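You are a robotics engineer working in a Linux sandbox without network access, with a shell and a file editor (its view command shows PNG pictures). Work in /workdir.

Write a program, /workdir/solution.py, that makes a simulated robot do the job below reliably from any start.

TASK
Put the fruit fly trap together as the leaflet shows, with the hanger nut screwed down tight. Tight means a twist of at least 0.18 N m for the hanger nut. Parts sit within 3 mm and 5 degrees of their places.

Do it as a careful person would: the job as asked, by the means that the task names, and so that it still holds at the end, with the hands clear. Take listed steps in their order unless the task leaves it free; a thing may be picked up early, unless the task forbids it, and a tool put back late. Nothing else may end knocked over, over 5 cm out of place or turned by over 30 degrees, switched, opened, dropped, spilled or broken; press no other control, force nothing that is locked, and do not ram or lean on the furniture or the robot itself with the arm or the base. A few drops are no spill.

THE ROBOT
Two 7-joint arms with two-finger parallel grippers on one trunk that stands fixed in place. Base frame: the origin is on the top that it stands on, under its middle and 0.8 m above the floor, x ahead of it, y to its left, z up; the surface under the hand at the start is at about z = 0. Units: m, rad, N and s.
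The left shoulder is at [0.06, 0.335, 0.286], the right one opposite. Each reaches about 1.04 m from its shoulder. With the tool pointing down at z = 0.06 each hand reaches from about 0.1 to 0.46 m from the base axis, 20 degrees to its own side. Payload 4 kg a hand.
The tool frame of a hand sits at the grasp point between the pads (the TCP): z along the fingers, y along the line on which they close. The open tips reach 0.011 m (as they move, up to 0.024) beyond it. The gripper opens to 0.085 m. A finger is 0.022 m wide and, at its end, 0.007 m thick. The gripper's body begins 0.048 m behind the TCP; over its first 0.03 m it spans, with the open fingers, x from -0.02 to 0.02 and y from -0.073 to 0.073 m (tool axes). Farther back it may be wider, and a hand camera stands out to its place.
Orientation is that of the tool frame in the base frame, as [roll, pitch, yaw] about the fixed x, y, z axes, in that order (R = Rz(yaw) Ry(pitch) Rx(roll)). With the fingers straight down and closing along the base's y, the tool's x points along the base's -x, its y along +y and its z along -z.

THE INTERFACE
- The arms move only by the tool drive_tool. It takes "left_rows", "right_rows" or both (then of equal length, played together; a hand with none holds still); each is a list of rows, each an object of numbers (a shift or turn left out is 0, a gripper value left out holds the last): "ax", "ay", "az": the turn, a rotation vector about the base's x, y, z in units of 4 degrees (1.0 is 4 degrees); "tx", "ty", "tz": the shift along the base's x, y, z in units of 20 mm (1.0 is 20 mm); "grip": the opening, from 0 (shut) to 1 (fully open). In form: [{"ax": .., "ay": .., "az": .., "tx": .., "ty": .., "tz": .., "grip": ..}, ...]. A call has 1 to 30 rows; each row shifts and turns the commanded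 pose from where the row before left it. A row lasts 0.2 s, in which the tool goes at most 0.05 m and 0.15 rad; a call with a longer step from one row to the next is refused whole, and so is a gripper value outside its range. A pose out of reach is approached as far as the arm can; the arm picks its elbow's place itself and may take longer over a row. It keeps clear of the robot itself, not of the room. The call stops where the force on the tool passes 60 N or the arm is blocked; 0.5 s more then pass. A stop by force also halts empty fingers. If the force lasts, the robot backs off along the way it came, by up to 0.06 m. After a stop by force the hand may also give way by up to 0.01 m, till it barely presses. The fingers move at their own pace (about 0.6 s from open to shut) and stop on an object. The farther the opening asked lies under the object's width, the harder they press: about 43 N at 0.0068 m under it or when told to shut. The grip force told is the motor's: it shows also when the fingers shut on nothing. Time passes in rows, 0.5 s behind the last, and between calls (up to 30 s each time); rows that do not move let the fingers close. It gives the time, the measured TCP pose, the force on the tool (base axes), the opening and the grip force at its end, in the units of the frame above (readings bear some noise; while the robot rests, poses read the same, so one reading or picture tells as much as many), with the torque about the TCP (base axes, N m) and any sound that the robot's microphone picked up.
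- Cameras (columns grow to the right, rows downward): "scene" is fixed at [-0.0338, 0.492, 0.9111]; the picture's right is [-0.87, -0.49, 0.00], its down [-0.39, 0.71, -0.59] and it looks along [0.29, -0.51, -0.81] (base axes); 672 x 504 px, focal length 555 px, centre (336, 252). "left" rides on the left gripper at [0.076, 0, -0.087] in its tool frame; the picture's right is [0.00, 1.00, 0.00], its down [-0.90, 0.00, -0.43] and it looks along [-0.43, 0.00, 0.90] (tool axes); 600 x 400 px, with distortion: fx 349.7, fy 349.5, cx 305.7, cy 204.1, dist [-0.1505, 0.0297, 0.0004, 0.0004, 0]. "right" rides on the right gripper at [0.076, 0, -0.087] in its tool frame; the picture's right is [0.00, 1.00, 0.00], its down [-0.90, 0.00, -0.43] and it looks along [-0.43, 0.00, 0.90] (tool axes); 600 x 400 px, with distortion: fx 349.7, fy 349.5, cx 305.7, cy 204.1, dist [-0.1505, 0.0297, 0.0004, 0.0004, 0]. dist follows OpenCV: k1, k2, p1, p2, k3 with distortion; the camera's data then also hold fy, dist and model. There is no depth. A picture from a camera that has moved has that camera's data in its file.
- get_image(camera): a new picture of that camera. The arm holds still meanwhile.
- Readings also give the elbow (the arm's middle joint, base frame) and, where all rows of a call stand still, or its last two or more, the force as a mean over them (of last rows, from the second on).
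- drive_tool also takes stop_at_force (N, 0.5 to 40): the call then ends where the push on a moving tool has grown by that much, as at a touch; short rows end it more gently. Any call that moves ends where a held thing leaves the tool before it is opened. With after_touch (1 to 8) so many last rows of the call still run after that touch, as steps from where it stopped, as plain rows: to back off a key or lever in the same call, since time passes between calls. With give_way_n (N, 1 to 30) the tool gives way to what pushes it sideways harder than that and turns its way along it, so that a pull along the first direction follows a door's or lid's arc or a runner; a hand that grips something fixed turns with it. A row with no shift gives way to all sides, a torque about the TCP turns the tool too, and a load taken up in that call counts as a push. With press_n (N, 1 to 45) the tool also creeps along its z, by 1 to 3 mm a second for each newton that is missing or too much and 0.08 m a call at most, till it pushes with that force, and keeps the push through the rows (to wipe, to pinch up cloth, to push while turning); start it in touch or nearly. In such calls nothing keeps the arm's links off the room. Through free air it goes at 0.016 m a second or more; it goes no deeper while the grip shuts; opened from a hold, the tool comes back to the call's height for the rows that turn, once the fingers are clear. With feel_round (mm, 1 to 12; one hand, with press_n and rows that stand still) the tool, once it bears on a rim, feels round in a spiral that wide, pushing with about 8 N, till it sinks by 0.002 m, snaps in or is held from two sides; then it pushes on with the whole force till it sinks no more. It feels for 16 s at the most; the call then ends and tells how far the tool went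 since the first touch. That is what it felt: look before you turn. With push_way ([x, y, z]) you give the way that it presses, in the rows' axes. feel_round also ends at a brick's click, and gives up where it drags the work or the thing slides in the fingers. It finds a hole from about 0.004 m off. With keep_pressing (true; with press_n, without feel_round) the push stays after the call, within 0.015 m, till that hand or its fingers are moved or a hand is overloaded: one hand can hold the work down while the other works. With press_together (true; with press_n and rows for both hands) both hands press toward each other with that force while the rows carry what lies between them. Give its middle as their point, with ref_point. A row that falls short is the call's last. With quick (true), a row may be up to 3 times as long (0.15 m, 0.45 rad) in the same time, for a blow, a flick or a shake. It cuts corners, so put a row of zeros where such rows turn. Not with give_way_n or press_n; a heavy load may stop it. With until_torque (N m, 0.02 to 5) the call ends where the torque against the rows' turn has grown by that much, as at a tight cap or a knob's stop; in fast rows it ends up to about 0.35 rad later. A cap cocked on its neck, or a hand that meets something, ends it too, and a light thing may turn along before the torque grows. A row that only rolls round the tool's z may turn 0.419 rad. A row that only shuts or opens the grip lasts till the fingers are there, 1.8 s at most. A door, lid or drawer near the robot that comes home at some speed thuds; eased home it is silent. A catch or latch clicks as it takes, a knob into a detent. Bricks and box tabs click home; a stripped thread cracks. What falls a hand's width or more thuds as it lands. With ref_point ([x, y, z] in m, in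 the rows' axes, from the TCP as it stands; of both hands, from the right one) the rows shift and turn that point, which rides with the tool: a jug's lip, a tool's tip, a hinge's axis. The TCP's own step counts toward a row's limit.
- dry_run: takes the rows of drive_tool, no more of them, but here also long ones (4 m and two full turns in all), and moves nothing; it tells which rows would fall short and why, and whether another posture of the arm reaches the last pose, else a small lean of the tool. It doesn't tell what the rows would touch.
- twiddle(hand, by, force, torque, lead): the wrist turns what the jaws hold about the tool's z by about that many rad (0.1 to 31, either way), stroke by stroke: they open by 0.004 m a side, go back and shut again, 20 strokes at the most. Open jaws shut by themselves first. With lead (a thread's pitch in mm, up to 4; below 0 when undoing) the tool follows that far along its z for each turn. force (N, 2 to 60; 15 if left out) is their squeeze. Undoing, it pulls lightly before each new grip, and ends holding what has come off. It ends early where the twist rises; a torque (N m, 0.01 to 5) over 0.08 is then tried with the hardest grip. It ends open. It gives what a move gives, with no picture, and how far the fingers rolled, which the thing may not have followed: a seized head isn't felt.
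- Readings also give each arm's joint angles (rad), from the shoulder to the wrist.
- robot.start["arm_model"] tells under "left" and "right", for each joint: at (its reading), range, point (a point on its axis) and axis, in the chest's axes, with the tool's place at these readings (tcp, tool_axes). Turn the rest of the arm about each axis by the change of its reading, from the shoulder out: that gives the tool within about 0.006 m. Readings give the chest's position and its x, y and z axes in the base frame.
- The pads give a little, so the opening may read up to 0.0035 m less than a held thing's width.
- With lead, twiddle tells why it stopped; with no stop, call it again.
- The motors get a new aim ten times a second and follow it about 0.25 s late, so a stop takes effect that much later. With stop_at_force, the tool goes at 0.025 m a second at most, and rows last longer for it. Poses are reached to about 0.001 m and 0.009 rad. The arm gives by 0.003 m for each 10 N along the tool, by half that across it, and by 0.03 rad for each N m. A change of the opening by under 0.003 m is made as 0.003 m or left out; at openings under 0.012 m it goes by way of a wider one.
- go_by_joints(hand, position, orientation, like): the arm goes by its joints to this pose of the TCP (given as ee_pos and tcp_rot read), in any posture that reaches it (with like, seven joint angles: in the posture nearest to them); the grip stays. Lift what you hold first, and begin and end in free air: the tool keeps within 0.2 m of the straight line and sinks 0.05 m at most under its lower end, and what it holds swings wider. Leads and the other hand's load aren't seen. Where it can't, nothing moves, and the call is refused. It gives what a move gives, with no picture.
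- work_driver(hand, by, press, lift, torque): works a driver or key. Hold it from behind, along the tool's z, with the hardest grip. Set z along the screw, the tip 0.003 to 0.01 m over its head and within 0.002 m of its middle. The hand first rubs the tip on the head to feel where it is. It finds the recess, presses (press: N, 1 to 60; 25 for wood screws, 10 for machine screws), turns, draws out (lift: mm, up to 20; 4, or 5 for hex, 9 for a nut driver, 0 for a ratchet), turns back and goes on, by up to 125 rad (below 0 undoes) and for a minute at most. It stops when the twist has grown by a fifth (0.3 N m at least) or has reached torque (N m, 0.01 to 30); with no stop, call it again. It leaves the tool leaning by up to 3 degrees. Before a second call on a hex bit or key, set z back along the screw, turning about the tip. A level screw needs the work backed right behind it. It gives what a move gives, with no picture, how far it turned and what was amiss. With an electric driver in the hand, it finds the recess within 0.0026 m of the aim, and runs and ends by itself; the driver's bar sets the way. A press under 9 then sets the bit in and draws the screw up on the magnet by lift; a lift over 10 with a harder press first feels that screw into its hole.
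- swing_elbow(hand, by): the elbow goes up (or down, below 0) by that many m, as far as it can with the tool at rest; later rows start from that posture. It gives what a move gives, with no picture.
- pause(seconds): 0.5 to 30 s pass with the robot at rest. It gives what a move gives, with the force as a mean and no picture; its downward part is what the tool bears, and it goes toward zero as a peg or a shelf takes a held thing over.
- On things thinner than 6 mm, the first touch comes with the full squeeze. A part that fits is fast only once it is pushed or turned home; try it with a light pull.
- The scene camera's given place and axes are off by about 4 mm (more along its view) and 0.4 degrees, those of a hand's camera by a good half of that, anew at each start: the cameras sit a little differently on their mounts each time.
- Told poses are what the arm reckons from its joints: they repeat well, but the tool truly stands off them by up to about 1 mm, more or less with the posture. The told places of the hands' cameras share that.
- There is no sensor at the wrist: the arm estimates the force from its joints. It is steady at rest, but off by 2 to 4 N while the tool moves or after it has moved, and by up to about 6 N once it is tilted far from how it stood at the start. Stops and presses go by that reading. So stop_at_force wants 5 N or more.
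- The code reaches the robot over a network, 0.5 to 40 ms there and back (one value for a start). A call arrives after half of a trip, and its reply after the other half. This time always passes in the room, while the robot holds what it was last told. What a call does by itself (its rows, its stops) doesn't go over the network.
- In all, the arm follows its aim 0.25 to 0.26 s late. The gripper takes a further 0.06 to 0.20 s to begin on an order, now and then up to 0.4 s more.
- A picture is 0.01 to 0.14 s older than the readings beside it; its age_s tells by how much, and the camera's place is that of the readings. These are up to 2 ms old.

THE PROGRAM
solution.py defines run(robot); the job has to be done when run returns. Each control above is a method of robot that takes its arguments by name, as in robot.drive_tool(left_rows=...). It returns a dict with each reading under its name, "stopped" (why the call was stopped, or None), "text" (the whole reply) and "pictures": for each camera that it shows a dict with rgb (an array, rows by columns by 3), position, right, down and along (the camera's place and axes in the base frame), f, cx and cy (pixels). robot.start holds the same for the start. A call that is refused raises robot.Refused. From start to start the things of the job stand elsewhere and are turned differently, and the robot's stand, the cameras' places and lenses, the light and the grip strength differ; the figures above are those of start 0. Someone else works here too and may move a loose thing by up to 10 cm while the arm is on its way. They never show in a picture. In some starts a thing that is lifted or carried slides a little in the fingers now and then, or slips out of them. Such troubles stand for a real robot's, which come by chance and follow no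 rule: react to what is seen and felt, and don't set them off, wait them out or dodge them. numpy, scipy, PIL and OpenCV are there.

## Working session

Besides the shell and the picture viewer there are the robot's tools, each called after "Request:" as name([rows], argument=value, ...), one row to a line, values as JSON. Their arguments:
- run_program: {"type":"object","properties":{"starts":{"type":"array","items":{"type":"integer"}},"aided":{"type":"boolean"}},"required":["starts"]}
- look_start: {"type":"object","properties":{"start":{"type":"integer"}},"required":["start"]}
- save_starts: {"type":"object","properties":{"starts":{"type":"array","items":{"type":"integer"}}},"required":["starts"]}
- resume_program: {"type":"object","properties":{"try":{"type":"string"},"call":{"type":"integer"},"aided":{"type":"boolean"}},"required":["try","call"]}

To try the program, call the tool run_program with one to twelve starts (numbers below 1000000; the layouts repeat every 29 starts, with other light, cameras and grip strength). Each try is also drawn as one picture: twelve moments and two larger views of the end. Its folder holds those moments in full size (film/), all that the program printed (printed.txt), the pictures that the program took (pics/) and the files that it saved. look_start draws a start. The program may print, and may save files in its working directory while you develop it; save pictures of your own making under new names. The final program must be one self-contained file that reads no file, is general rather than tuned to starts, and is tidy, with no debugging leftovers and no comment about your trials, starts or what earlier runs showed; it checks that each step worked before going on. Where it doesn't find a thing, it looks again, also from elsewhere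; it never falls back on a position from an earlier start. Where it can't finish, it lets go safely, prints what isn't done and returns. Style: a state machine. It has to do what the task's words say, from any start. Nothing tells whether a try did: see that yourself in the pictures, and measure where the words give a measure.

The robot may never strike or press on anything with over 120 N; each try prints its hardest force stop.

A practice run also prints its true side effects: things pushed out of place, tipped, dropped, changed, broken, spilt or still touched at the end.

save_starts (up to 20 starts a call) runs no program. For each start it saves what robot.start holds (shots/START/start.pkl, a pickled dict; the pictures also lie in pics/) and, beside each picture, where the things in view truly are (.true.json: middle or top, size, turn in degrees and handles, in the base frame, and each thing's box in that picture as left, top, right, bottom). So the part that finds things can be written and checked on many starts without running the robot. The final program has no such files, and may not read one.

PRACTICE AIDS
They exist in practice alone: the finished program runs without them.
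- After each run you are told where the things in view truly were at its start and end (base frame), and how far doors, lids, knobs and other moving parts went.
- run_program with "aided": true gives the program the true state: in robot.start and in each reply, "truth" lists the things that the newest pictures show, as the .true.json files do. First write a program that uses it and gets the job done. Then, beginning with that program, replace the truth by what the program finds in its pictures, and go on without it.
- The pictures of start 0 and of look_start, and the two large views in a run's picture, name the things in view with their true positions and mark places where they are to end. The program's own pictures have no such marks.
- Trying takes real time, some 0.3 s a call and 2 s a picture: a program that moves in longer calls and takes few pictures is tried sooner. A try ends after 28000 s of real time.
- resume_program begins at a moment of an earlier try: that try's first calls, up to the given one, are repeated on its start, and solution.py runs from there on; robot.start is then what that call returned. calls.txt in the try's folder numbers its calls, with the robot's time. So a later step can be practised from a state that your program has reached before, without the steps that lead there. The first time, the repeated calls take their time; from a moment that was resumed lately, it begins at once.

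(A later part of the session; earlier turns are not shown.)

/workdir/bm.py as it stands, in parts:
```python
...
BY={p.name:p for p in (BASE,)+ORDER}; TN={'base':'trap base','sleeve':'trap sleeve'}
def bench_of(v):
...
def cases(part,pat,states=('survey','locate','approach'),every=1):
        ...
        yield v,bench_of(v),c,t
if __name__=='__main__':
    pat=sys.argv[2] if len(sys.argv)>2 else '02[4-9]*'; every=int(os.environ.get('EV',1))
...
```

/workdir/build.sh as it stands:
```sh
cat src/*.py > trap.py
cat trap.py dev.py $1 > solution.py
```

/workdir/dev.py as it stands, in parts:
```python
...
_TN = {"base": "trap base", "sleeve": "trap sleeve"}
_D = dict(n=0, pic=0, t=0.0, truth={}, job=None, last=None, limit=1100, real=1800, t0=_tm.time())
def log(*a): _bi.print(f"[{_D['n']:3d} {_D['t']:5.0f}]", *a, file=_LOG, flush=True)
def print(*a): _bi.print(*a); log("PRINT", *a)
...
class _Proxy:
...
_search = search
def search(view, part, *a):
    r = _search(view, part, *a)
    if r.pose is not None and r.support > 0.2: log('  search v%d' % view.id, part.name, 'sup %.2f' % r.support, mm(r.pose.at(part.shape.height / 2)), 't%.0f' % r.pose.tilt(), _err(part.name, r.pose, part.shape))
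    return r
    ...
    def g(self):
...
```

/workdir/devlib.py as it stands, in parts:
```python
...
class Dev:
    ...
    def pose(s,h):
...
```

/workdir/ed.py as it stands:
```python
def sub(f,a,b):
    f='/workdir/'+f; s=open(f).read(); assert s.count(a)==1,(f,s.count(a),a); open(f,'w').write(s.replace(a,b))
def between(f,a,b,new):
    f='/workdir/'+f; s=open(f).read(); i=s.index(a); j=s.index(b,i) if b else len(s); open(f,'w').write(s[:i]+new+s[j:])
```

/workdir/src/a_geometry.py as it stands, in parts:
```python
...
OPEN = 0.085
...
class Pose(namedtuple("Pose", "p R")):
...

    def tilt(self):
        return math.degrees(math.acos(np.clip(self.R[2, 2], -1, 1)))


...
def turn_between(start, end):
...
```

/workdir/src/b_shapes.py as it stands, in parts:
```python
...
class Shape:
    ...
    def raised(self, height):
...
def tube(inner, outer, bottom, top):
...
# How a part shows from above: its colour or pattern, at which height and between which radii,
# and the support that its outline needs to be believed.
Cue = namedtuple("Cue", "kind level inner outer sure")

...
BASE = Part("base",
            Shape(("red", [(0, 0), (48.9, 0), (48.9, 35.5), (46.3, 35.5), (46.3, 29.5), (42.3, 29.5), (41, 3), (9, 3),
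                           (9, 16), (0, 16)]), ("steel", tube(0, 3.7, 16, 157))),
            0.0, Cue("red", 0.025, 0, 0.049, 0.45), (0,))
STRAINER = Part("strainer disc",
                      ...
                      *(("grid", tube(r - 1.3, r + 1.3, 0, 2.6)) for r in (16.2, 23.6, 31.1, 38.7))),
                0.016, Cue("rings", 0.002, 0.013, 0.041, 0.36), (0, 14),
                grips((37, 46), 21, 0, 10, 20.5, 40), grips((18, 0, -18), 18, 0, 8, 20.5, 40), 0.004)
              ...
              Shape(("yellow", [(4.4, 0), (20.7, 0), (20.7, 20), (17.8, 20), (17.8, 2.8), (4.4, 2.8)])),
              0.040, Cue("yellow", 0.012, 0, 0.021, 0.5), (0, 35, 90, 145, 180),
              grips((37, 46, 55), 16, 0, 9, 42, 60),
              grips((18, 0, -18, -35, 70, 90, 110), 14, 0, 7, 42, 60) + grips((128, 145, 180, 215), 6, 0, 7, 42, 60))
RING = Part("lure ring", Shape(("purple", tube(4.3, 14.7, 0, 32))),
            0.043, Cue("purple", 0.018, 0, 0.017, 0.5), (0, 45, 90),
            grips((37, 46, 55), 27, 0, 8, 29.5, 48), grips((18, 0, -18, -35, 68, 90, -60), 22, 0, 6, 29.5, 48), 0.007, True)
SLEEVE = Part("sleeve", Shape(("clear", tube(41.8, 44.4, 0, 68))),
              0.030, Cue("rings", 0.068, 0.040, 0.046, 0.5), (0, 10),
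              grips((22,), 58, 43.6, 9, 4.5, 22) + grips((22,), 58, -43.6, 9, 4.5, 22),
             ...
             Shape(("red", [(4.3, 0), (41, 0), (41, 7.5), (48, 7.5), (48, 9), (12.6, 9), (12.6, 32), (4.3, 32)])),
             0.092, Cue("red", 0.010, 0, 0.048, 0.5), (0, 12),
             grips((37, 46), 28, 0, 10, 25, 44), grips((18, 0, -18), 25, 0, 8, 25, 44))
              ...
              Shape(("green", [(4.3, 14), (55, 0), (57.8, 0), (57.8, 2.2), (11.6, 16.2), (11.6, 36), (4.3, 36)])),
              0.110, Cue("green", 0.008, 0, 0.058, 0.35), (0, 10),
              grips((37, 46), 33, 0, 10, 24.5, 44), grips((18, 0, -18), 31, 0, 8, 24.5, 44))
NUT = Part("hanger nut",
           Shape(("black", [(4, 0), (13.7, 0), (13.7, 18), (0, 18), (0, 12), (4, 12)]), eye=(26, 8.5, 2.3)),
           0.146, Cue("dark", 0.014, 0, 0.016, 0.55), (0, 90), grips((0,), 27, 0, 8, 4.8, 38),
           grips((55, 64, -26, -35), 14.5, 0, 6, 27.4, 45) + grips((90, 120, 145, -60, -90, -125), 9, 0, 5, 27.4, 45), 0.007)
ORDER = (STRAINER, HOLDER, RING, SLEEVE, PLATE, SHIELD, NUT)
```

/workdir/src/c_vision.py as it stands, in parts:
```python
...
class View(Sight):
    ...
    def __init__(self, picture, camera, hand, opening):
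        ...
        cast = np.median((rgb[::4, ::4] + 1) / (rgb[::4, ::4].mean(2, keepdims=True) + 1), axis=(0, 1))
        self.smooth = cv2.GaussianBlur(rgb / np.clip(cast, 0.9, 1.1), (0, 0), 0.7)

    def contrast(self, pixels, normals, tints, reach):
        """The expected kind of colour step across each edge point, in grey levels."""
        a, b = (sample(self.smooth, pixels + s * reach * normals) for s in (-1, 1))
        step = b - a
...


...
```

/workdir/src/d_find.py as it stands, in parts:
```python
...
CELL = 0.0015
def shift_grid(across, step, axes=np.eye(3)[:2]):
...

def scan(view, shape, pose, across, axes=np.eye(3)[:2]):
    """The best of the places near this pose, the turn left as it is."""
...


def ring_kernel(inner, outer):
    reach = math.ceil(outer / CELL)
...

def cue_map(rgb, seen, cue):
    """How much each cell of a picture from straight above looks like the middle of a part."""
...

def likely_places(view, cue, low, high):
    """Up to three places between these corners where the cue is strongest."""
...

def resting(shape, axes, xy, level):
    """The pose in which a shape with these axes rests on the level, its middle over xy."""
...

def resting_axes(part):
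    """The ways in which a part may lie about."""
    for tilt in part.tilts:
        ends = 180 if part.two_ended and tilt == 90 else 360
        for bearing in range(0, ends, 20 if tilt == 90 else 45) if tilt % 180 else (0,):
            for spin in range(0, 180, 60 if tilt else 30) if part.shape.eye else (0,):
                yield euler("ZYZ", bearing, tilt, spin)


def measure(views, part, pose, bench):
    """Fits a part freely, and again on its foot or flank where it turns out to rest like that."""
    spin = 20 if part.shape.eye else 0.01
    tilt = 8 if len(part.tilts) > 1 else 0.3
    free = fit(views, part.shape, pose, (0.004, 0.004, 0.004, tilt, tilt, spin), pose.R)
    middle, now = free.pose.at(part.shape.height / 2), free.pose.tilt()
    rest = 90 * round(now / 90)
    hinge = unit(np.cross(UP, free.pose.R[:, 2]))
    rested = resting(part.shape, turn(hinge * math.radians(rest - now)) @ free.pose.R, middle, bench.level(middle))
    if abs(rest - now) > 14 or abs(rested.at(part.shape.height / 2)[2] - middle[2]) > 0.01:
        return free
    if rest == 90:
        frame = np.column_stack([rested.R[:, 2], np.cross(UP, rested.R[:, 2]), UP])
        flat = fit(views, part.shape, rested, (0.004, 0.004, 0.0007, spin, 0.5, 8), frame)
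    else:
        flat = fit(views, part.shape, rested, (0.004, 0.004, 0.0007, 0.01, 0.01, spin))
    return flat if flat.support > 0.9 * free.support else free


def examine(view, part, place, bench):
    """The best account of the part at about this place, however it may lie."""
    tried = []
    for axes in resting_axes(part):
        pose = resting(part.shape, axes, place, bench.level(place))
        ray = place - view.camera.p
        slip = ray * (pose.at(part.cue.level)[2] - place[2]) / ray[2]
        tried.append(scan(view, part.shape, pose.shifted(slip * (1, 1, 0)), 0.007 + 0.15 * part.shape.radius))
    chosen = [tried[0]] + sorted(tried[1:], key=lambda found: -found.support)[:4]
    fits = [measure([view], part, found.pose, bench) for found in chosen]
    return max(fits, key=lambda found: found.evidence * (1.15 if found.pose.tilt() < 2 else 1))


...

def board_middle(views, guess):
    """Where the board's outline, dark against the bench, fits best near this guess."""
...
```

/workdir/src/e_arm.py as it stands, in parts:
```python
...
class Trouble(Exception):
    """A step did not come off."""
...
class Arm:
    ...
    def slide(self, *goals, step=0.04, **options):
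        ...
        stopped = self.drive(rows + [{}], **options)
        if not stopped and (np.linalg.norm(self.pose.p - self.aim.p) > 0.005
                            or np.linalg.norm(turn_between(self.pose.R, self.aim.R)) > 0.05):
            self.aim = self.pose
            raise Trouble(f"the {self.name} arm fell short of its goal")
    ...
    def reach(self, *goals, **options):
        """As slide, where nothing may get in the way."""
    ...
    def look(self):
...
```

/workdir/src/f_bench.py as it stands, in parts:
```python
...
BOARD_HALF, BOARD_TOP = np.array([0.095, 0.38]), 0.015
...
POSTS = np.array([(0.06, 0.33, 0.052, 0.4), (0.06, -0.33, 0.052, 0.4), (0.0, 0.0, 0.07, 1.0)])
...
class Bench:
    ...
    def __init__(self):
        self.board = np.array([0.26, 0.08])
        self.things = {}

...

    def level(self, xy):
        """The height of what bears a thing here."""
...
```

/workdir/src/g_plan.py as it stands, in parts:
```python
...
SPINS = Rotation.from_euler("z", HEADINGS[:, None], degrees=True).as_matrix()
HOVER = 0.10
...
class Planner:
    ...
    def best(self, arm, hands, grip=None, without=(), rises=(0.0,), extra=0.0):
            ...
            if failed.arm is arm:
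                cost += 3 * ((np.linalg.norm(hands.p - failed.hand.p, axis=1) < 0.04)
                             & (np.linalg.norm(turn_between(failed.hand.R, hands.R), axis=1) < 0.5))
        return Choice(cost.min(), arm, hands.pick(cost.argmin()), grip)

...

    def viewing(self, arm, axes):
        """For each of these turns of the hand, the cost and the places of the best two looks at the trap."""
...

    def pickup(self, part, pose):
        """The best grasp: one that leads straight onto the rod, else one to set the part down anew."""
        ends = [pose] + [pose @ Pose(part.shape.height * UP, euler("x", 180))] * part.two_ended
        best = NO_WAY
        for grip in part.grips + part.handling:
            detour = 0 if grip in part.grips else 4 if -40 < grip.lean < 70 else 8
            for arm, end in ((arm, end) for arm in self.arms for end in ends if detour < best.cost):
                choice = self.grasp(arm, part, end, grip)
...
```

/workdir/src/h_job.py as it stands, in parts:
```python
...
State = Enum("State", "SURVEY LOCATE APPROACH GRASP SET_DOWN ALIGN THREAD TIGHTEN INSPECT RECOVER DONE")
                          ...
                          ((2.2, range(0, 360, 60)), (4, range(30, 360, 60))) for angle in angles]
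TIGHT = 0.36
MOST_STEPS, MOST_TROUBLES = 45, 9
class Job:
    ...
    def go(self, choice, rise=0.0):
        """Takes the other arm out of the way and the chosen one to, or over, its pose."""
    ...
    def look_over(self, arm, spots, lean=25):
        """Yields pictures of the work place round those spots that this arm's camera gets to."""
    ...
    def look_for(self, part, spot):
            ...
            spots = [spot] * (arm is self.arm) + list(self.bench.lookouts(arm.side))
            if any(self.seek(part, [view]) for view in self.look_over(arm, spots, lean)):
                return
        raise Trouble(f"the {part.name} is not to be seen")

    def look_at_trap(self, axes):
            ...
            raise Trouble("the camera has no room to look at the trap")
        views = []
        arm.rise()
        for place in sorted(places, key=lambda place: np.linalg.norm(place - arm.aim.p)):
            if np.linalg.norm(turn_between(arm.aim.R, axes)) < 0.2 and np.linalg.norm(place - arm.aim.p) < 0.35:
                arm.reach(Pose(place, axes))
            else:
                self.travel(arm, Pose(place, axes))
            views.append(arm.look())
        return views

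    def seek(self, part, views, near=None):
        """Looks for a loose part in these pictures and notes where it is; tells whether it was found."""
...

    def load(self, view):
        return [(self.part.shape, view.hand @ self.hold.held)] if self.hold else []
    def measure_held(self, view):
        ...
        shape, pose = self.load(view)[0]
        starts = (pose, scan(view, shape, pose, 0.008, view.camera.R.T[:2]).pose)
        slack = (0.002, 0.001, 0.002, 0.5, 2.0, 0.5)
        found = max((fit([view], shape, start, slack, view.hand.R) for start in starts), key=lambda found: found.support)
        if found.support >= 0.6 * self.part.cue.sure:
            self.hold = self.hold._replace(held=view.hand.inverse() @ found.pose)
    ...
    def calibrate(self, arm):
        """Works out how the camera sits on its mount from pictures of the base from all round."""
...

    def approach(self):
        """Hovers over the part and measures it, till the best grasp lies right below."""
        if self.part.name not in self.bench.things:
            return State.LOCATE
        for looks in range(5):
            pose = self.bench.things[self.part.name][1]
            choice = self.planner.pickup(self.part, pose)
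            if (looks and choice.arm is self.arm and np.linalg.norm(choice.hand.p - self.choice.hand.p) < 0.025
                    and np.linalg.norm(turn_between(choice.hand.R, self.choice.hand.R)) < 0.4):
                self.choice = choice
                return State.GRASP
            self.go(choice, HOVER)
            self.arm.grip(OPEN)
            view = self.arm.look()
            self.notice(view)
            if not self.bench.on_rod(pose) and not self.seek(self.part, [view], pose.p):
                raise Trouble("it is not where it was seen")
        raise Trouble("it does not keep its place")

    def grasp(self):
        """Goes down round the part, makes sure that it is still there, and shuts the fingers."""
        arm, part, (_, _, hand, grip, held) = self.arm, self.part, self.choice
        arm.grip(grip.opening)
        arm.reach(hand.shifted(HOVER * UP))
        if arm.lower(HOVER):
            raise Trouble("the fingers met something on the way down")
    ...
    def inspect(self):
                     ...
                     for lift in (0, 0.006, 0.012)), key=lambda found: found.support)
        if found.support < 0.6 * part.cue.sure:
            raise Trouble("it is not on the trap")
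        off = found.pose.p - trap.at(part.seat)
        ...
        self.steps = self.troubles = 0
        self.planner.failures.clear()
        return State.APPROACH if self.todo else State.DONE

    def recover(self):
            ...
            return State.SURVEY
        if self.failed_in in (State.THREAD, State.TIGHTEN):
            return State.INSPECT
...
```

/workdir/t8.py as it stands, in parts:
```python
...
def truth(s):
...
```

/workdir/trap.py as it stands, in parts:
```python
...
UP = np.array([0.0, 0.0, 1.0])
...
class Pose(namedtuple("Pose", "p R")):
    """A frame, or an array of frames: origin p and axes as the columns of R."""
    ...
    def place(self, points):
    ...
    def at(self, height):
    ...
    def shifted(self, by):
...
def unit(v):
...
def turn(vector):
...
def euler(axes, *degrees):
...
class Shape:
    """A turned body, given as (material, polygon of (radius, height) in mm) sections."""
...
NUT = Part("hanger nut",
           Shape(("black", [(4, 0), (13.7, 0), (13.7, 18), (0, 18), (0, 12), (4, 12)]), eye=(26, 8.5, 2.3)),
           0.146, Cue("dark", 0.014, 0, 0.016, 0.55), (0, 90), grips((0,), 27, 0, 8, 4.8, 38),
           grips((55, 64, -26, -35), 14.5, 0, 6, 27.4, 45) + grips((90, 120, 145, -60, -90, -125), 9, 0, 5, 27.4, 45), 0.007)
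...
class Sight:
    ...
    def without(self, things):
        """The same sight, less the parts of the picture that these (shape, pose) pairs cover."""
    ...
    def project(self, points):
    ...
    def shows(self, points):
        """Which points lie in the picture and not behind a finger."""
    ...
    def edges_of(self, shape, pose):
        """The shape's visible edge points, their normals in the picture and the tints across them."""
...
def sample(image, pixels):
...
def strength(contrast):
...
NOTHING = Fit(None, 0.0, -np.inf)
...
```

View /workdir/v/a.png

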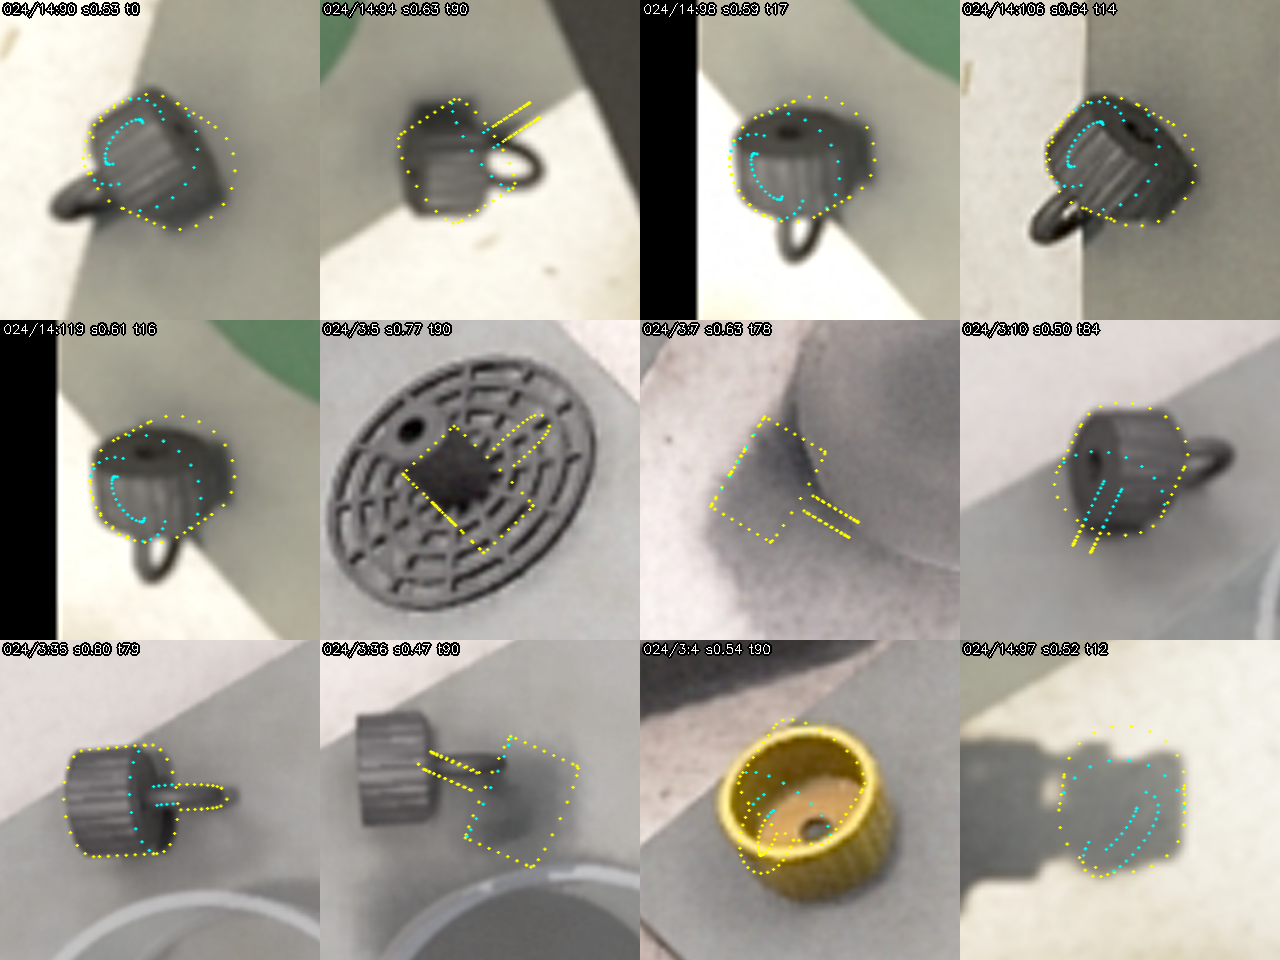

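```bash
cd /workdir && cat > t13.py <<'EOF'
from bm import *
import trap
# reference poses of the nut, then profile refinement
def nut(r=13.7,hc=18,rt=13.6,top=18,eh=26,er=8.5,ew=2.3,hole=4): return Shape(("black",[(hole,0),(r,0),(r,hc),(rt,top+1e-3),(0,top+1e-3),(0,12),(hole,12)]),eye=(eh,er,ew))
data=[]
for run,ref in (('024_start14',6),('024_start3',6)):
    C=[c for c in cases(NUT,run,('survey','locate','approach','grasp')) if int(c[0].id[-7:-4])>5 and np.linalg.norm(c[2]-c[0].camera.p)<.42]
    v=lv(f'runs/{run}/v{ref:03d}.pkl'); b=bench_of(v); c=C[0][2]
    best=max((fit([x[0] for x in C[:6]],NUT.shape,resting(NUT.shape,euler('ZYZ',a,90,0),c,.015),(.004,.004,.0005,10,.1,8),np.column_stack([euler('z',a)[:,0],euler('z',a)[:,1],UP])) for a in range(0,360,15)),key=lambda f:f.support)
    print(run,best.support,best.pose.at(.0184).round(4),best.pose.R.round(2))
    for v,b,c,t in C:
        f=fit([v],NUT.shape,best.pose,(.002,.002,.001,1,1,1)); s=search(v.without(b.others(NUT)),NUT,b,*b.extent()); data.append((v,f.pose))
        print(v.id[-7:-4],'%.2f %.0f | %.2f %.0f'%(f.support,f.evidence,s.support,s.evidence),'ok' if s.pose is not None and np.linalg.norm(s.pose.p-f.pose.p)<.004 else 'BAD',end=';  ')
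    print()
pickle.dump([(v.id,tuple(p)) for v,p in data],open('nutposes.pkl','wb'))
near=sorted(data,key=lambda d:np.linalg.norm(d[1].p-d[0].camera.p))[:14]
P=dict(r=13.7,hc=16,rt=12,top=18,eh=26,er=8.5,ew=2.3,hole=4)
def score(P):
    sh=nut(**P); return np.mean([fit([v],sh,p,(.002,.002,.001,1,1,1),spreads=(1.5,1,1)).support for v,p in near])
s=score(P); print(s)
for step in (.6,.3):
    for k in P:
        for d in (step,-step):
            while True:
                Q=dict(P); Q[k]+=d; q=score(Q)
                if q>s+.001: P,s=Q,q
                else: break
    print(s,P)
EOF
export OMP_NUM_THREADS=1; python3 t13.py
```

```text
024_start14 0.4745008956763852 [0.2664 0.4216 0.0277] [[ 0.   -0.73 -0.68]
 [ 0.   -0.68  0.73]
 [-1.   -0.    0.  ]]
007 0.73 26 | 0.72 26 ok;  038 0.82 32 | 0.81 31 ok;  039 0.57 18 | 0.47 13 BAD;  090 0.47 14 | 0.53 14 BAD;  091 0.64 22 | 0.65 30 ok;  092 0.57 24 | 0.64 27 ok;  096 0.42 9 | 0.45 10 BAD;  097 0.52 17 | 0.52 12 BAD;  112 0.64 22 | 0.67 32 ok;  113 0.55 22 | 0.66 29 ok;  117 0.49 15 | 0.46 10 BAD;  118 0.52 17 | 0.52 12 BAD;  
024_start3 0.3950232047077511 [0.1585 0.1984 0.0293] [[-0.02 -0.9   0.43]
 [ 0.01  0.43  0.9 ]
 [-1.    0.03 -0.  ]]
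006 0.76 28 | 0.78 29 ok;  007 0.68 23 | 0.63 33 BAD;  009 0.65 27 | 0.38 5 BAD;  011 0.47 14 | 0.52 11 BAD;  035 0.64 21 | 0.80 30 ok;  036 0.76 37 | 0.47 14 BAD;  037 0.65 21 | 0.79 31 ok;  038 0.76 36 | 0.46 13 BAD;  039 0.67 23 | 0.79 30 ok;  040 0.42 8 | 0.46 8 BAD;  041 0.79 39 | 0.80 39 ok;  042 0.40 8 | 0.42 12 BAD;  047 0.50 14 | 0.63 23 BAD;  048 0.35 4 | 0.47 13 ok;  060 0.56 20 | 0.68 25 ok;  061 0.52 17 | 0.63 19 BAD;  062 0.75 26 | 0.76 27 ok;  063 0.48 13 | 0.47 12 BAD;  064 0.70 24 | 0.83 32 BAD;  065 0.65 21 | 0.69 27 ok;  066 0.52 14 | 0.62 26 BAD;  067 0.56 22 | 0.61 24 BAD;  068 0.59 21 | 0.69 35 BAD;  077 0.80 32 | 0.83 33 ok;  078 0.58 24 | 0.59 20 BAD;  079 0.64 21 | 0.72 26 ok;  080 0.49 16 | 0.55 14 BAD;  081 0.55 16 | 0.67 29 ok;  082 0.57 19 | 0.62 21 ok;  084 0.63 24 | 0.71 26 ok;  088 0.55 19 | 0.53 13 BAD;  094 0.65 22 | 0.68 27 ok;  095 0.51 13 | 0.56 22 BAD;  096 0.53 18 | 0.65 27 BAD;  097 0.60 22 | 0.59 21 ok;  
0.6134099440887988
0.6134099440887988 {'r': 13.7, 'hc': 16, 'rt': 12, 'top': 18, 'eh': 26, 'er': 8.5, 'ew': 2.3, 'hole': 4}
0.6193603867748328 {'r': 14.0, 'hc': 16, 'rt': 12, 'top': 17.7, 'eh': 25.7, 'er': 8.5, 'ew': 2.3, 'hole': 4}
```

```bash
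cd /workdir && cat > e1.py <<'EOF'
from ed import *
between('src/d_find.py','def scan(view','def ring_kernel','''def scan(views, shape, pose, across, axes=np.eye(3)[:2]):
    """The best of the places near this pose, the turn left as it is."""
    pixel = min(np.linalg.norm(pose.p - view.camera.p) / view.focal[0] for view in views)
    shifts, supports = shift_grid(across, 2.2 * pixel, axes), []
    for view in views:
        points, normals, tints = view.edges_of(shape, pose)
        if len(points) >= 15:
            thinned = slice(None, None, len(points) // 200 + 1)
            pixels = view.project(pose.place(points[thinned]) + shifts[:, None])
            contrast = view.contrast(pixels, normals[thinned], tints[thinned], 1.5)
            supports.append(np.average(strength(contrast / 2), 1, np.where(tints[thinned].any(1), 1.0, 0.5)))
    if not supports:
        return NOTHING._replace(pose=pose)
    support = np.mean(supports, 0)
    return Fit(pose.shifted(shifts[support.argmax()]), support.max(), 0.0)


''')
between('src/d_find.py','def likely_places(','def resting(','''def likely_places(views, cue, bench, low, high):
    """A few places between these corners where the cue is strongest."""
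    xs, ys = (np.arange(a - 0.04, b + 0.04, CELL) for a, b in zip(low, high))
    cells = np.stack(np.meshgrid(xs, ys, [BOARD_TOP + cue.level], indexing="ij"), -1)[:, :, 0]
    seen = [cv2.resize(view.shows(cells[::3, ::3]).astype(np.float32), cells.shape[1::-1]) for view in views]
    heat = sum(cue_map(sample(view.smooth, view.project(cells)), mask, cue) for view, mask in zip(views, seen))
    heat /= np.maximum(cv2.GaussianBlur(sum(seen), (0, 0), 0.5 * cue.outer / CELL), 1)
    peaks = (heat == cv2.dilate(heat, np.ones((15, 15)))) & (heat > 0.2)
    peaks &= ((cells[..., :2] > low) & (cells[..., :2] < high)).all(-1)
    peaks[peaks] = bench.may_hold(cells[peaks])
    order = np.argsort(-heat[peaks])[:4]
    return cells[peaks][order[heat[peaks][order] > 0.5 * heat[peaks].max(initial=0)]]


''')
between('src/d_find.py','def resting_axes(','def board_middle(','''def resting_axes(part):
    """The ways in which a part may lie about."""
    for tilt in part.tilts:
        ends = 180 if part.two_ended and tilt == 90 else 360
        for bearing in range(0, ends, 15 if tilt == 90 else 45) if tilt % 180 else (0,):
            for spin in range(0, 180, 60 if tilt else 30) if part.shape.eye else (0,):
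                yield euler("ZYZ", bearing, tilt, spin)


def measure(views, part, pose, bench):
    """Fits a part freely, and again on its foot or flank where it may well rest like that."""
    spin = 20 if part.shape.eye else 0.01
    tilt = 8 if len(part.tilts) > 1 else 0.3
    free = fit(views, part.shape, pose, (0.004, 0.004, 0.004, tilt, tilt, spin), pose.R)
    middle, now = free.pose.at(part.shape.height / 2), free.pose.tilt()
    rest = 90 * round(now / 90)
    if abs(rest - now) > 20:
        return free
    hinge = unit(np.cross(UP, free.pose.R[:, 2]))
    rested = resting(part.shape, turn(hinge * math.radians(rest - now)) @ free.pose.R, middle, bench.level(middle))
    if rest == 90:
        frame = np.column_stack([rested.R[:, 2], np.cross(UP, rested.R[:, 2]), UP])
        flat = fit(views, part.shape, rested, (0.004, 0.004, 0.0003, spin, 0.1, 8), frame)
    else:
        flat = fit(views, part.shape, rested, (0.004, 0.004, 0.0003, 0.01, 0.01, spin))
    return flat if flat.support > 0.8 * free.support else free


def examine(views, part, place, bench):
    """The best account of the part at about this place, however it may lie."""
    views = [view for view in views if view.shows(place + shift_grid(part.shape.radius, 0.005)).mean() > 0.4]
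    if not views:
        return NOTHING
    tried, ray = [], place - np.mean([view.camera.p for view in views], 0)
    for axes in resting_axes(part):
        pose = resting(part.shape, axes, place, bench.level(place))
        slip = ray * (pose.at(part.cue.level)[2] - place[2]) / ray[2]
        tried.append(scan(views, part.shape, pose.shifted(slip * (1, 1, 0)), 0.014))
    chosen = [tried[0]] + sorted(tried[1:], key=lambda found: -found.support)[:6]
    fits = [measure(views, part, found.pose, bench) for found in chosen]
    best = max(fits, key=lambda found: found.support * (1.1 if found.pose.tilt() % 90 < 1 or found.pose.tilt() % 90 > 89 else 1))
    share = max(view.shows(best.pose.place(part.shape.ring_points)).mean() for view in views)
    return best._replace(support=best.support * min(share / 0.7, 1) * (1 if len(views) > 1 else 0.85))


def search(views, part, bench, low, high):
    """The best account of the part anywhere between these corners."""
    fits = (examine(views, part, place, bench) for place in likely_places(views, part.cue, bench, low, high))
    return max(fits, key=lambda found: found.support, default=NOTHING)


''')
sub('src/f_bench.py','''    def level(self, xy):''','''    def may_hold(self, places):
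        """Which of these places are neither a post's nor known to deceive."""
        barred = np.vstack([POSTS[:, :3], *self.decoys])
        return (np.linalg.norm(places[:, None, :2] - barred[:, :2], axis=-1) > barred[:, 2]).all(1)

    def level(self, xy):''')
sub('src/f_bench.py','self.things = {}','self.things, self.decoys = {}, []')
sub('src/b_shapes.py','[(4, 0), (13.7, 0), (13.7, 18), (0, 18), (0, 12), (4, 12)]','[(4, 0), (13.9, 0), (13.9, 16), (12, 17.8), (0, 17.8), (0, 12), (4, 12)]')
sub('src/b_shapes.py','Shape(("purple", tube(4.3, 14.7, 0, 32)))','Shape(("purple", [(4.3, 0), (14.2, 0), (15, 0.8), (15, 31.2), (14.2, 32), (4.3, 32)]))')
between('bm.py',"if __name__==",None,'''def groups(part,pat,every):
    C=list(cases(part,pat)); num=lambda v:int(v.id[-7:-4]); G=[]
    for x,y in zip(C,C[1:]):
        if x[0].id[:-8]==y[0].id[:-8] and num(y[0])-num(x[0])==1 and x[0].d['arm']==y[0].d['arm'] and np.linalg.norm(x[2]-y[2])<.004 and (x[0].d['state']!='survey' or num(x[0]) in (6,12)): G.append(([x[0],y[0]],y[1],y[2],y[3]))
    if 'single' in sys.argv: G=[([v],b,c,t) for v,b,c,t in C if v.d['state']!='survey']
    return [g for g in G if min(np.linalg.norm(g[2]-v.camera.p) for v in g[0])<.42][::every]
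def truth_things(b,v,part):
    for n,t in v.truth.items():
        p=PT.get(n)
        if p and p is not part and p.name not in b.things and p.name not in v.d['done'] and not t.get('tilt') and SEEK_ORDER.index(p)<SEEK_ORDER.index(part): b.things[p.name]=(p.shape,Pose(np.array(t['centre'])-UP*p.shape.height/2,np.eye(3)))
if __name__=='__main__':
    pat=sys.argv[2] if len(sys.argv)>2 else '02[4-9]*'; every=int(os.environ.get('EV',1)); exec(os.environ.get('X',''))
    for part in ORDER:
        if not any(s in part.name for s in sys.argv[1].split(',')): continue
        S=[];F=[];bad=[];t0=time.time();E=[]
        for V,b,c,t in groups(part,pat,every):
            for v in V: truth_things(b,v,part)
            W=[v.without(b.others(part)) for v in V]; r=search(W,part,b,*b.extent()); id=V[0].id[5:-4].replace('_start','/').replace('/v',':')
            e=np.inf if r.pose is None else np.linalg.norm(r.pose.at(part.shape.height/2)-c); dt=99 if r.pose is None else abs((r.pose.tilt()%180 if part.two_ended else r.pose.tilt())-t.get('tilt',0)%(180 if part.two_ended else 360))
            if e<.0045 and min(dt,180-dt)<6: S.append(r.support); E.append(e)
            else: bad.append('%s e%.0f t%.0f s%.2f d%.2f'%(id,e*1e3,dt,r.support,np.linalg.norm(c-V[0].camera.p)))
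            if 'false' in sys.argv:
                W=[w.without([(Shape(('red',tube(0,part.shape.radius*1e3+12,0,45))),Pose(c-.022*UP,np.eye(3)))]) for w in W]; F.append((round(float(search(W,part,b,*b.extent()).support),2),id))
        print(part.name,'good',len(S),'bad',len(bad),'sup',np.percentile(S,[0,10,25,50,90]).round(2),'err %.1f'%(np.mean(E)*1e3),'%.1fs each'%((time.time()-t0)/(len(S)+len(bad))),'\\n  false',sorted(F)[::-1][:6],'\\n  ',bad[:24])
''')
EOF
python3 e1.py; sh build.sh; export OMP_NUM_THREADS=1; (python3 bm.py ring,strainer,holder,sleeve '024*' false > o1.txt & python3 bm.py nut '024*' false > o2.txt; wait; cat o1.txt o2.txt)
```

```text
strainer disc good 4 bad 0 sup [0.41 0.43 0.45 0.47 0.53] err 1.4 6.9s each 
  false [(0.19, '024/14:012'), (0.18, '024/14:015'), (0.17, '024/14:014'), (0.16, '024/3:012')] 
   []
lure holder good 3 bad 0 sup [0.78 0.79 0.8  0.82 0.82] err 1.3 1.9s each 
  false [(0.44, '024/14:012'), (0.19, '024/14:015'), (0.0, '024/3:012')] 
   []
lure ring good 13 bad 0 sup [0.46 0.47 0.49 0.52 0.57] err 1.3 0.9s each 
  false [(0.0, '024/14:055'), (0.0, '024/14:054'), (0.0, '024/14:052'), (0.0, '024/14:051'), (0.0, '024/14:046'), (0.0, '024/14:044')] 
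   []
sleeve good 8 bad 0 sup [0.48 0.5  0.52 0.53 0.55] err 1.7 3.0s each 
  false [(0.21, '024/3:038'), (0.21, '024/3:037'), (0.21, '024/3:036'), (0.21, '024/3:035'), (0.21, '024/14:038'), (0.19, '024/3:040')] 
   []
hanger nut good 31 bad 0 sup [0.57 0.59 0.61 0.64 0.74] err 1.4 5.7s each 
  false [(0.59, '024/14:038'), (0.53, '024/3:080'), (0.52, '024/3:006'), (0.49, '024/3:067'), (0.49, '024/14:096'), (0.48, '024/3:062')] 
   []
```

```bash
cd /workdir && cat > e1.py <<'EOF'
from ed import *
sub('src/c_vision.py','''        self.smooth = cv2.GaussianBlur(rgb / np.clip(cast, 0.9, 1.1), (0, 0), 0.7)
''','''        self.smooth = cv2.GaussianBlur(rgb / np.clip(cast, 0.9, 1.1), (0, 0), 0.7)
        self.lifted = 20 * np.sqrt(self.smooth + 5)
''')
sub('src/c_vision.py','sample(self.smooth, pixels + s * reach * normals)','sample(self.lifted, pixels + s * reach * normals)')
EOF
python3 e1.py; sh build.sh; export OMP_NUM_THREADS=1; (python3 bm.py ring,strainer,holder,sleeve,shield,plate '024*' false > o1.txt & python3 bm.py nut '024*' false > o2.txt; wait; cat o1.txt o2.txt)
```

```text
strainer disc good 4 bad 0 sup [0.43 0.45 0.48 0.51 0.54] err 1.4 6.9s each 
  false [(0.2, '024/14:014'), (0.18, '024/14:015'), (0.18, '024/14:012'), (0.16, '024/3:012')] 
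   []
lure holder good 3 bad 0 sup [0.7  0.71 0.71 0.73 0.74] err 1.3 1.7s each 
  false [(0.36, '024/14:012'), (0.19, '024/14:015'), (0.0, '024/3:012')] 
   []
lure ring good 13 bad 0 sup [0.49 0.55 0.58 0.59 0.67] err 1.3 0.9s each 
  false [(0.0, '024/14:055'), (0.0, '024/14:054'), (0.0, '024/14:052'), (0.0, '024/14:051'), (0.0, '024/14:046'), (0.0, '024/14:044')] 
   []
sleeve good 8 bad 0 sup [0.46 0.48 0.5  0.52 0.53] err 1.7 2.7s each 
  false [(0.23, '024/14:038'), (0.21, '024/3:039'), (0.19, '024/3:038'), (0.19, '024/3:037'), (0.19, '024/3:036'), (0.19, '024/3:035')] 
   []
entry plate good 13 bad 0 sup [0.76 0.79 0.81 0.88 0.9 ] err 1.6 1.0s each 
  false [(0.16, '024/14:054'), (0.14, '024/3:056'), (0.0, '024/3:092'), (0.0, '024/3:091'), (0.0, '024/3:090'), (0.0, '024/3:089')] 
   []
rain shield good 20 bad 0 sup [0.56 0.56 0.57 0.6  0.65] err 1.2 1.0s each 
  false [(0.0, '024/3:094'), (0.0, '024/3:083'), (0.0, '024/3:082'), (0.0, '024/3:078'), (0.0, '024/3:065'), (0.0, '024/3:061')] 
   []
hanger nut good 31 bad 0 sup [0.6  0.6  0.63 0.66 0.75] err 1.4 5.6s each 
  false [(0.55, '024/3:080'), (0.52, '024/3:064'), (0.52, '024/3:006'), (0.5, '024/14:111'), (0.49, '024/3:096'), (0.49, '024/3:095')] 
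   []
```

```bash
cd /workdir && cat > e1.py <<'EOF'
from ed import *
sub('src/g_plan.py','''    def pickup(self, part, pose):
        """The best grasp: one that leads straight onto the rod, else one to set the part down anew."""
''','''    def pickup(self, part, pose, like=None):
        """The best grasp: one that leads straight onto the rod, else one to set the part down anew.

        With `like`, only the arm and the grip of that choice are weighed.
        """
''')
sub('src/g_plan.py','''        for grip in part.grips + part.handling:
''','''        arms, options = ([like.arm], [like.grip]) if like else (self.arms, part.grips + part.handling)
        for grip in options:
''')
sub('src/g_plan.py','for arm in self.arms for end in ends if detour','for arm in arms for end in ends if detour')
sub('src/g_plan.py','''    def viewing(self''','''    def beside(self, arm, hand):
        """A pose a little to the side of this one, for a second look at what lies below."""
        ways = SPINS[::3] @ hand.R[:, 1]
        hands = Pose(hand.p + 0.06 * ways + 0.02 * UP, np.array([hand.R] * len(ways)))
        return self.best(arm, hands, extra=-np.abs(ways @ hand.R[:, 1]))

    def viewing(self''')
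sub('src/g_plan.py','''                cost += 3 * ((np.linalg.norm(hands.p - failed.hand.p, axis=1) < 0.04)
                             & (np.linalg.norm(turn_between(failed.hand.R, hands.R), axis=1) < 0.5))
''','''                cost += 3 * hands.near(failed.hand, 0.04, 0.5)
''')
sub('src/a_geometry.py','''    def tilt(self):''','''    def near(self, other, distance, angle):
        return ((np.linalg.norm(self.p - other.p, axis=-1) < distance)
                & (np.linalg.norm(turn_between(self.R, other.R), axis=-1) < angle))

    def tilt(self):''')
sub('src/e_arm.py','''        if not stopped and (np.linalg.norm(self.pose.p - self.aim.p) > 0.005
                            or np.linalg.norm(turn_between(self.pose.R, self.aim.R)) > 0.05):
''','''        if not stopped and not self.pose.near(self.aim, 0.005, 0.05):
''')
sub('src/h_job.py','''            if np.linalg.norm(turn_between(arm.aim.R, axes)) < 0.2 and np.linalg.norm(place - arm.aim.p) < 0.35:
''','''            if arm.aim.near(Pose(place, axes), 0.35, 0.2):
''')
sub('src/h_job.py','''            if any(self.seek(part, [view]) for view in self.look_over(arm, spots, lean)):
                return
        raise''','''            views = []
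            for view in self.look_over(arm, spots, lean):
                views = views[-1:] + [view]
                if self.seek(part, [views]):
                    return
        self.bench.decoys.clear()
        raise''')
between('src/h_job.py','    def seek(self','    def load(self','''    def seek(self, part, sets, last=None):
        """Looks for a loose part in these sets of pictures and notes where it is; tells whether it was found.

        With the pose in which it was last, the search keeps to its surroundings, and less evidence will do right there.
        """
        low, high = (last.p[:2] - 0.13, last.p[:2] + 0.13) if last else self.bench.extent()
        found = max((search([view.without(self.bench.others(part)) for view in views], part, self.bench, low, high)
                     for views in sets), key=lambda found: found.support)
        expected = last and found.pose and np.linalg.norm(found.pose.p - last.p) < 0.006
        if found.support < part.cue.sure * (0.75 if expected else 1):
            return False
        self.bench.things[part.name] = (part.shape, found.pose)
        return True

    def find_trap(self, views, *other_shapes):
        """Measures where the trap stands; tells how far that is from where it was thought to be."""
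        known, pose = self.bench.things[BASE.name]
        views = [view.without(self.bench.others(BASE) + self.load(view)) for view in views]
        found = max((fit(views, shape, scan(views, shape, pose, across).pose, (0.003, 0.003, 0.002, 0.01, 0.01, 0.01))
                     for shape in (known, *other_shapes) for across in (0.003, 0.12)), key=lambda found: found.support)
        if found.support < TRAP_SURE:
            raise Trouble("the trap is not to be seen")
        self.bench.things[BASE.name] = (known, Pose(np.r_[found.pose.p[:2], self.bench.level(found.pose.p)], pose.R))
        return np.linalg.norm((found.pose.p - pose.p)[:2])

''')
sub('src/h_job.py','TIGHT = 0.36','TRAP_SURE = 0.27\nTIGHT = 0.36')
sub('src/h_job.py','scan(view, shape, pose, 0.008','scan([view], shape, pose, 0.008')
sub('src/h_job.py','''        views = []
        for arm in self.arms:
            self.calibrate(arm)
            views += self.look_over(arm, self.bench.lookouts(arm.side)[:2])
        self.bench.board = board_middle(views, self.bench.board)
        for part in SEEK_ORDER:
            self.seek(part, views)
''','''        sets = []
        for arm in self.arms:
            self.calibrate(arm)
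            sets.append(list(self.look_over(arm, self.bench.lookouts(arm.side)[:2])))
        self.bench.board = board_middle(sum(sets, []), self.bench.board)
        for part in SEEK_ORDER:
            self.seek(part, sets)
''')
between('src/h_job.py','    def approach(self):','    def grasp(self):','''    def approach(self):
        """Hovers over the part and measures it from two sides, till a good grasp lies right below."""
        part, things = self.part, self.bench.things
        if part.name not in things:
            return State.LOCATE
        for _ in range(4):
            pose = things[part.name][1]
            self.go(self.planner.pickup(part, pose), HOVER)
            self.arm.grip(OPEN)
            views, aside = [self.arm.look()], self.planner.beside(self.arm, self.arm.aim)
            if aside.cost < np.inf:
                self.arm.reach(aside.hand)
                views.append(self.arm.look())
            for waiting in (other for other in SEEK_ORDER if other in self.todo[1:] and other.name in things):
                self.seek(waiting, [views], things[waiting.name][1])
            if not self.bench.on_rod(pose) and not self.seek(part, [views], pose):
                self.bench.decoys.append((*pose.at(part.shape.height / 2)[:2], 0.02))
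                raise Trouble("it is not where it was seen")
            choice = self.planner.pickup(part, things[part.name][1], self.choice)
            if choice.cost < np.inf and choice.hand.near(self.choice.hand, 0.025, 0.6):
                self.choice = choice
                return State.GRASP
        raise Trouble("it does not keep its place")

''')
sub('src/h_job.py','''        self.planner.failures.clear()
''','''        self.planner.failures.clear()
        self.bench.decoys.clear()
''')
sub('src/h_job.py','''        if self.failed_in in (State.THREAD, State.TIGHTEN):''','''        if self.failed_in in (State.LOCATE, State.THREAD, State.TIGHTEN):''')
sub('src/b_shapes.py','Cue("purple", 0.018, 0, 0.017, 0.5)','Cue("purple", 0.018, 0, 0.017, 0.36)')
sub('src/b_shapes.py','Cue("rings", 0.002, 0.013, 0.041, 0.36)','Cue("rings", 0.002, 0.013, 0.041, 0.3)')
sub('src/b_shapes.py','Cue("rings", 0.068, 0.040, 0.046, 0.5)','Cue("rings", 0.068, 0.040, 0.046, 0.36)')
sub('src/b_shapes.py','Cue("dark", 0.014, 0, 0.016, 0.55)','Cue("dark", 0.014, 0, 0.016, 0.52)')
sub('src/b_shapes.py','Cue("yellow", 0.012, 0, 0.021, 0.5)','Cue("yellow", 0.012, 0, 0.021, 0.45)')
sub('dev.py','''def search(view, part, *a):
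    r = _search(view, part, *a)
    if r.pose is not None and r.support > 0.2: log('  search v%d' % view.id,''','''def search(views, part, *a):
    r = _search(views, part, *a)
    if r.pose is not None and r.support > 0.2: log('  search', [v.id for v in views],''')
EOF
python3 e1.py; sh build.sh; export OMP_NUM_THREADS=1
cat > bi.py <<'EOF'
"""dev: trap / inspect supports on real views"""
from bm import *
pat=sys.argv[1]; rng=np.random.default_rng(0)
for run in sorted(glob.glob(f'runs/{pat}')):
    D=[(f,pickle.load(open(f,'rb'))) for f in sorted(glob.glob(run+'/v*.pkl'))]; i=0
    while i<len(D)-1:
        (f,d),(g,e)=D[i],D[i+1]; i+=1
        if d['state'] not in('align','inspect') or e['state']!=d['state']: continue
        i+=1; V=[lv(f),lv(g)]; b=bench_of(V[0]); part=BY[d['part']]; known,pose=b.things['base']; grown=Shape(*known.sections,*part.shape.raised(part.seat))
        W=[v.without(b.others(BASE)+([(part.shape,v.hand@Pose(*v.d['held']))] if v.d['held'] else [])) for v in V]
        sl=(0.003,0.003,0.002,0.01,0.01,0.01); fs=[fit(W,s,scan(W,s,pose,.003).pose,sl) for s in (known,grown)]; sh=(known,grown)[d['state']=='inspect']
        off=pose.shifted(euler('z',rng.uniform(0,360))[:,0]*rng.uniform(.03,.1)); fw=fit(W,sh,scan(W,sh,off,.12).pose,sl); fn=fit(W,sh,scan(W,sh,off,.003).pose,sl)
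        trap=max(fs,key=lambda f:f.support).pose; trap=Pose(np.r_[trap.p[:2],.015],trap.R)
        ins=[fit(W,part.shape,Pose(trap.at(part.seat+l),trap.R),(0.002,0.002,0.003,2,2,0.01)) for l in (0,.006,.012)]; r=max(ins,key=lambda f:f.support)
        print(f[5:-4],d['state'],part.name[:12],'known %.2f grown %.2f'%(fs[0].support,fs[1].support),'| moved: wide %.2f e%.0f near %.2f'%(fw.support,np.linalg.norm(fw.pose.p-trap.p)*1e3,fn.support),'| part %.2f'%r.support,((r.pose.p-trap.at(part.seat))*1e3).round(1),'t%.1f'%r.pose.tilt())
EOF
(python3 bi.py '024*' > o1.txt & python3 mock.py 14 > o2.txt; wait; cat o1.txt o2.txt)
```

```text
024_start14/v018 align strainer dis known 0.74 grown 0.28 | moved: wide 0.74 e1 near 0.12 | part 0.18 [ 0.2  0.7 15.6] t0.8
024_start14/v021 inspect strainer dis known 0.75 grown 0.65 | moved: wide 0.65 e1 near 0.19 | part 0.56 [-0.4 -0.1  1. ] t0.0
024_start14/v025 align lure holder known 0.64 grown 0.60 | moved: wide 0.64 e1 near 0.09 | part 0.24 [-1.   1.5  6. ] t1.9
024_start14/v028 inspect lure holder known 0.50 grown 0.60 | moved: wide 0.60 e1 near 0.08 | part 0.51 [-0.1 -1.   0.1] t0.8
024_start14/v058 align lure ring known 0.63 grown 0.58 | moved: wide 0.63 e1 near 0.05 | part 0.26 [-0.8 -1.2 16.8] t1.3
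024_start14/v061 inspect lure ring known 0.60 grown 0.64 | moved: wide 0.64 e1 near 0.19 | part 0.53 [-0.2 -0.4  0.2] t0.8
024_start14/v065 align sleeve known 0.56 grown 0.54 | moved: wide 0.56 e1 near 0.15 | part 0.48 [-1.7 -0.5  5.3] t1.4
024_start14/v068 inspect sleeve known 0.42 grown 0.47 | moved: wide 0.47 e1 near 0.13 | part 0.70 [-0.5  0.1  0.8] t0.5
024_start14/v072 align entry plate known 0.45 grown 0.27 | moved: wide 0.45 e1 near 0.13 | part 0.19 [ 0.1  0.5 14.9] t0.5
024_start14/v074 align entry plate known 0.45 grown 0.26 | moved: wide 0.45 e1 near 0.09 | part 0.19 [ 0.4  0.4 14.6] t0.7
024_start14/v080 align entry plate known 0.46 grown 0.27 | moved: wide 0.46 e1 near 0.13 | part 0.20 [ 0.5  1.1 14.7] t1.4
024_start14/v083 inspect entry plate known 0.17 grown 0.44 | moved: wide 0.44 e0 near 0.08 | part 0.83 [-0.1  0.1  0.4] t0.1
024_start3/v016 align strainer dis known 0.71 grown 0.26 | moved: wide 0.71 e1 near 0.09 | part 0.14 [-0.3  0.2 15.4] t0.5
024_start3/v019 inspect strainer dis known 0.71 grown 0.58 | moved: wide 0.58 e1 near 0.07 | part 0.49 [ 0.2 -0.1  1.3] t0.6
024_start3/v023 align lure holder known 0.57 grown 0.54 | moved: wide 0.57 e1 near 0.09 | part 0.17 [ 0.1 -0.8  6.7] t0.7
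024_start3/v026 inspect lure holder known 0.46 grown 0.56 | moved: wide 0.56 e1 near 0.10 | part 0.47 [-0.7 -0.3  0. ] t0.8
024_start3/v030 align lure ring known 0.55 grown 0.53 | moved: wide 0.55 e1 near 0.08 | part 0.30 [-0.6 -0.5 12.7] t0.4
024_start3/v033 inspect lure ring known 0.54 grown 0.57 | moved: wide 0.57 e1 near 0.09 | part 0.54 [-0.5  0.3  0.3] t0.8
024_start3/v043 align sleeve known 0.48 grown 0.47 | moved: wide 0.48 e1 near 0.04 | part 0.42 [ 0.4 -0.1  9.3] t0.5
024_start3/v049 align sleeve known 0.49 grown 0.48 | moved: wide 0.49 e1 near 0.09 | part 0.45 [-1.4 -0.4  5.7] t0.3
024_start3/v051 align sleeve known 0.50 grown 0.48 | moved: wide 0.50 e1 near 0.08 | part 0.42 [-0.1 -0.   1.1] t0.7
024_start3/v054 inspect sleeve known 0.38 grown 0.42 | moved: wide 0.42 e1 near 0.09 | part 0.64 [ 0.2 -0.2  0.3] t0.6
** threaded strainer disc e 0.12
strainer disc: in place
** threaded lure holder e 0.17
lure holder: in place
** swing right room 0.053 low 0.244 [ 0.2  0.1  0.   2.1 -0.1  1.5 -0.2] [-0.8  0.4 -0.8  2.2 -0.6  1.2  2.4]
** threaded lure ring e 0.13
lure ring: in place
** swing right room -0.006 low 0.265 [-0.4  0.7 -0.4  1.6 -0.5  1.5  2.3] [ 0.4  0.4 -0.3  1.4 -0.5  1.5  1.5]
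sleeve: in place
** threaded entry plate e 0.11
entry plate: in place
** threaded rain shield e 0.06
rain shield: in place
** swing left room 0.033 low 0.233 [ 1.9  0.6  0.3  1.6  0.7  1.4 -2.2] [ 1.2  0.4  0.   1.5 -0.   1.2  0.6]
** miss hanger nut e 7.72
** threaded hanger nut e 0.26
hanger nut: in place
The trap is together and the hanger nut is tight.
14 t 640 on 7 turns 2068 pics 74 calls 353 cpu 73
```

```bash
cd /workdir && cat > e1.py <<'EOF'
from ed import *
sub('src/b_shapes.py','''# and the support that its outline needs to be believed.
Cue = namedtuple("Cue", "kind level inner outer sure")''','''# and the support that its outline needs to be believed where it lies about, and on its seat.
Cue = namedtuple("Cue", "kind level inner outer sure seated")''')
for a,b in (('0, 0.049, 0.45',0.27),('0.041, 0.3',0.33),('0.021, 0.45',0.35),('0.017, 0.36',0.38),('0.046, 0.36',0.53),('0, 0.048, 0.5',0.45),('0.058, 0.35',0.35),('0.016, 0.52',0.4)):
    sub('src/b_shapes.py',a+')',f'{a}, {b})')
sub('src/h_job.py','TRAP_SURE = 0.27\n','')
sub('src/h_job.py','TRAP_SURE','BASE.cue.seated')
sub('src/h_job.py','''        if found.support < 0.6 * part.cue.sure:
            raise Trouble("it is not on the trap")''','''        if found.support < part.cue.seated:
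            raise Trouble("it is not on the trap")''')
sub('src/h_job.py','if found.support >= 0.6 * self.part.cue.sure:','if found.support >= 0.3:')
sub('dev.py','real=1800','real=2400')
EOF
python3 e1.py; sh build.sh; export OMP_NUM_THREADS=1; python3 mock.py 2 | tail -4; (nohup sh -c 'for i in $(seq 1 60); do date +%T; free -m | sed -n 2p; uptime; sleep 30; done' > mem.txt 2>&1 &) ; echo ok
```

```text
** threaded hanger nut e 0.53
hanger nut: in place
The trap is together and the hanger nut is tight.
2 t 695 on 7 turns 2068 pics 79 calls 377 cpu 78
ok
```

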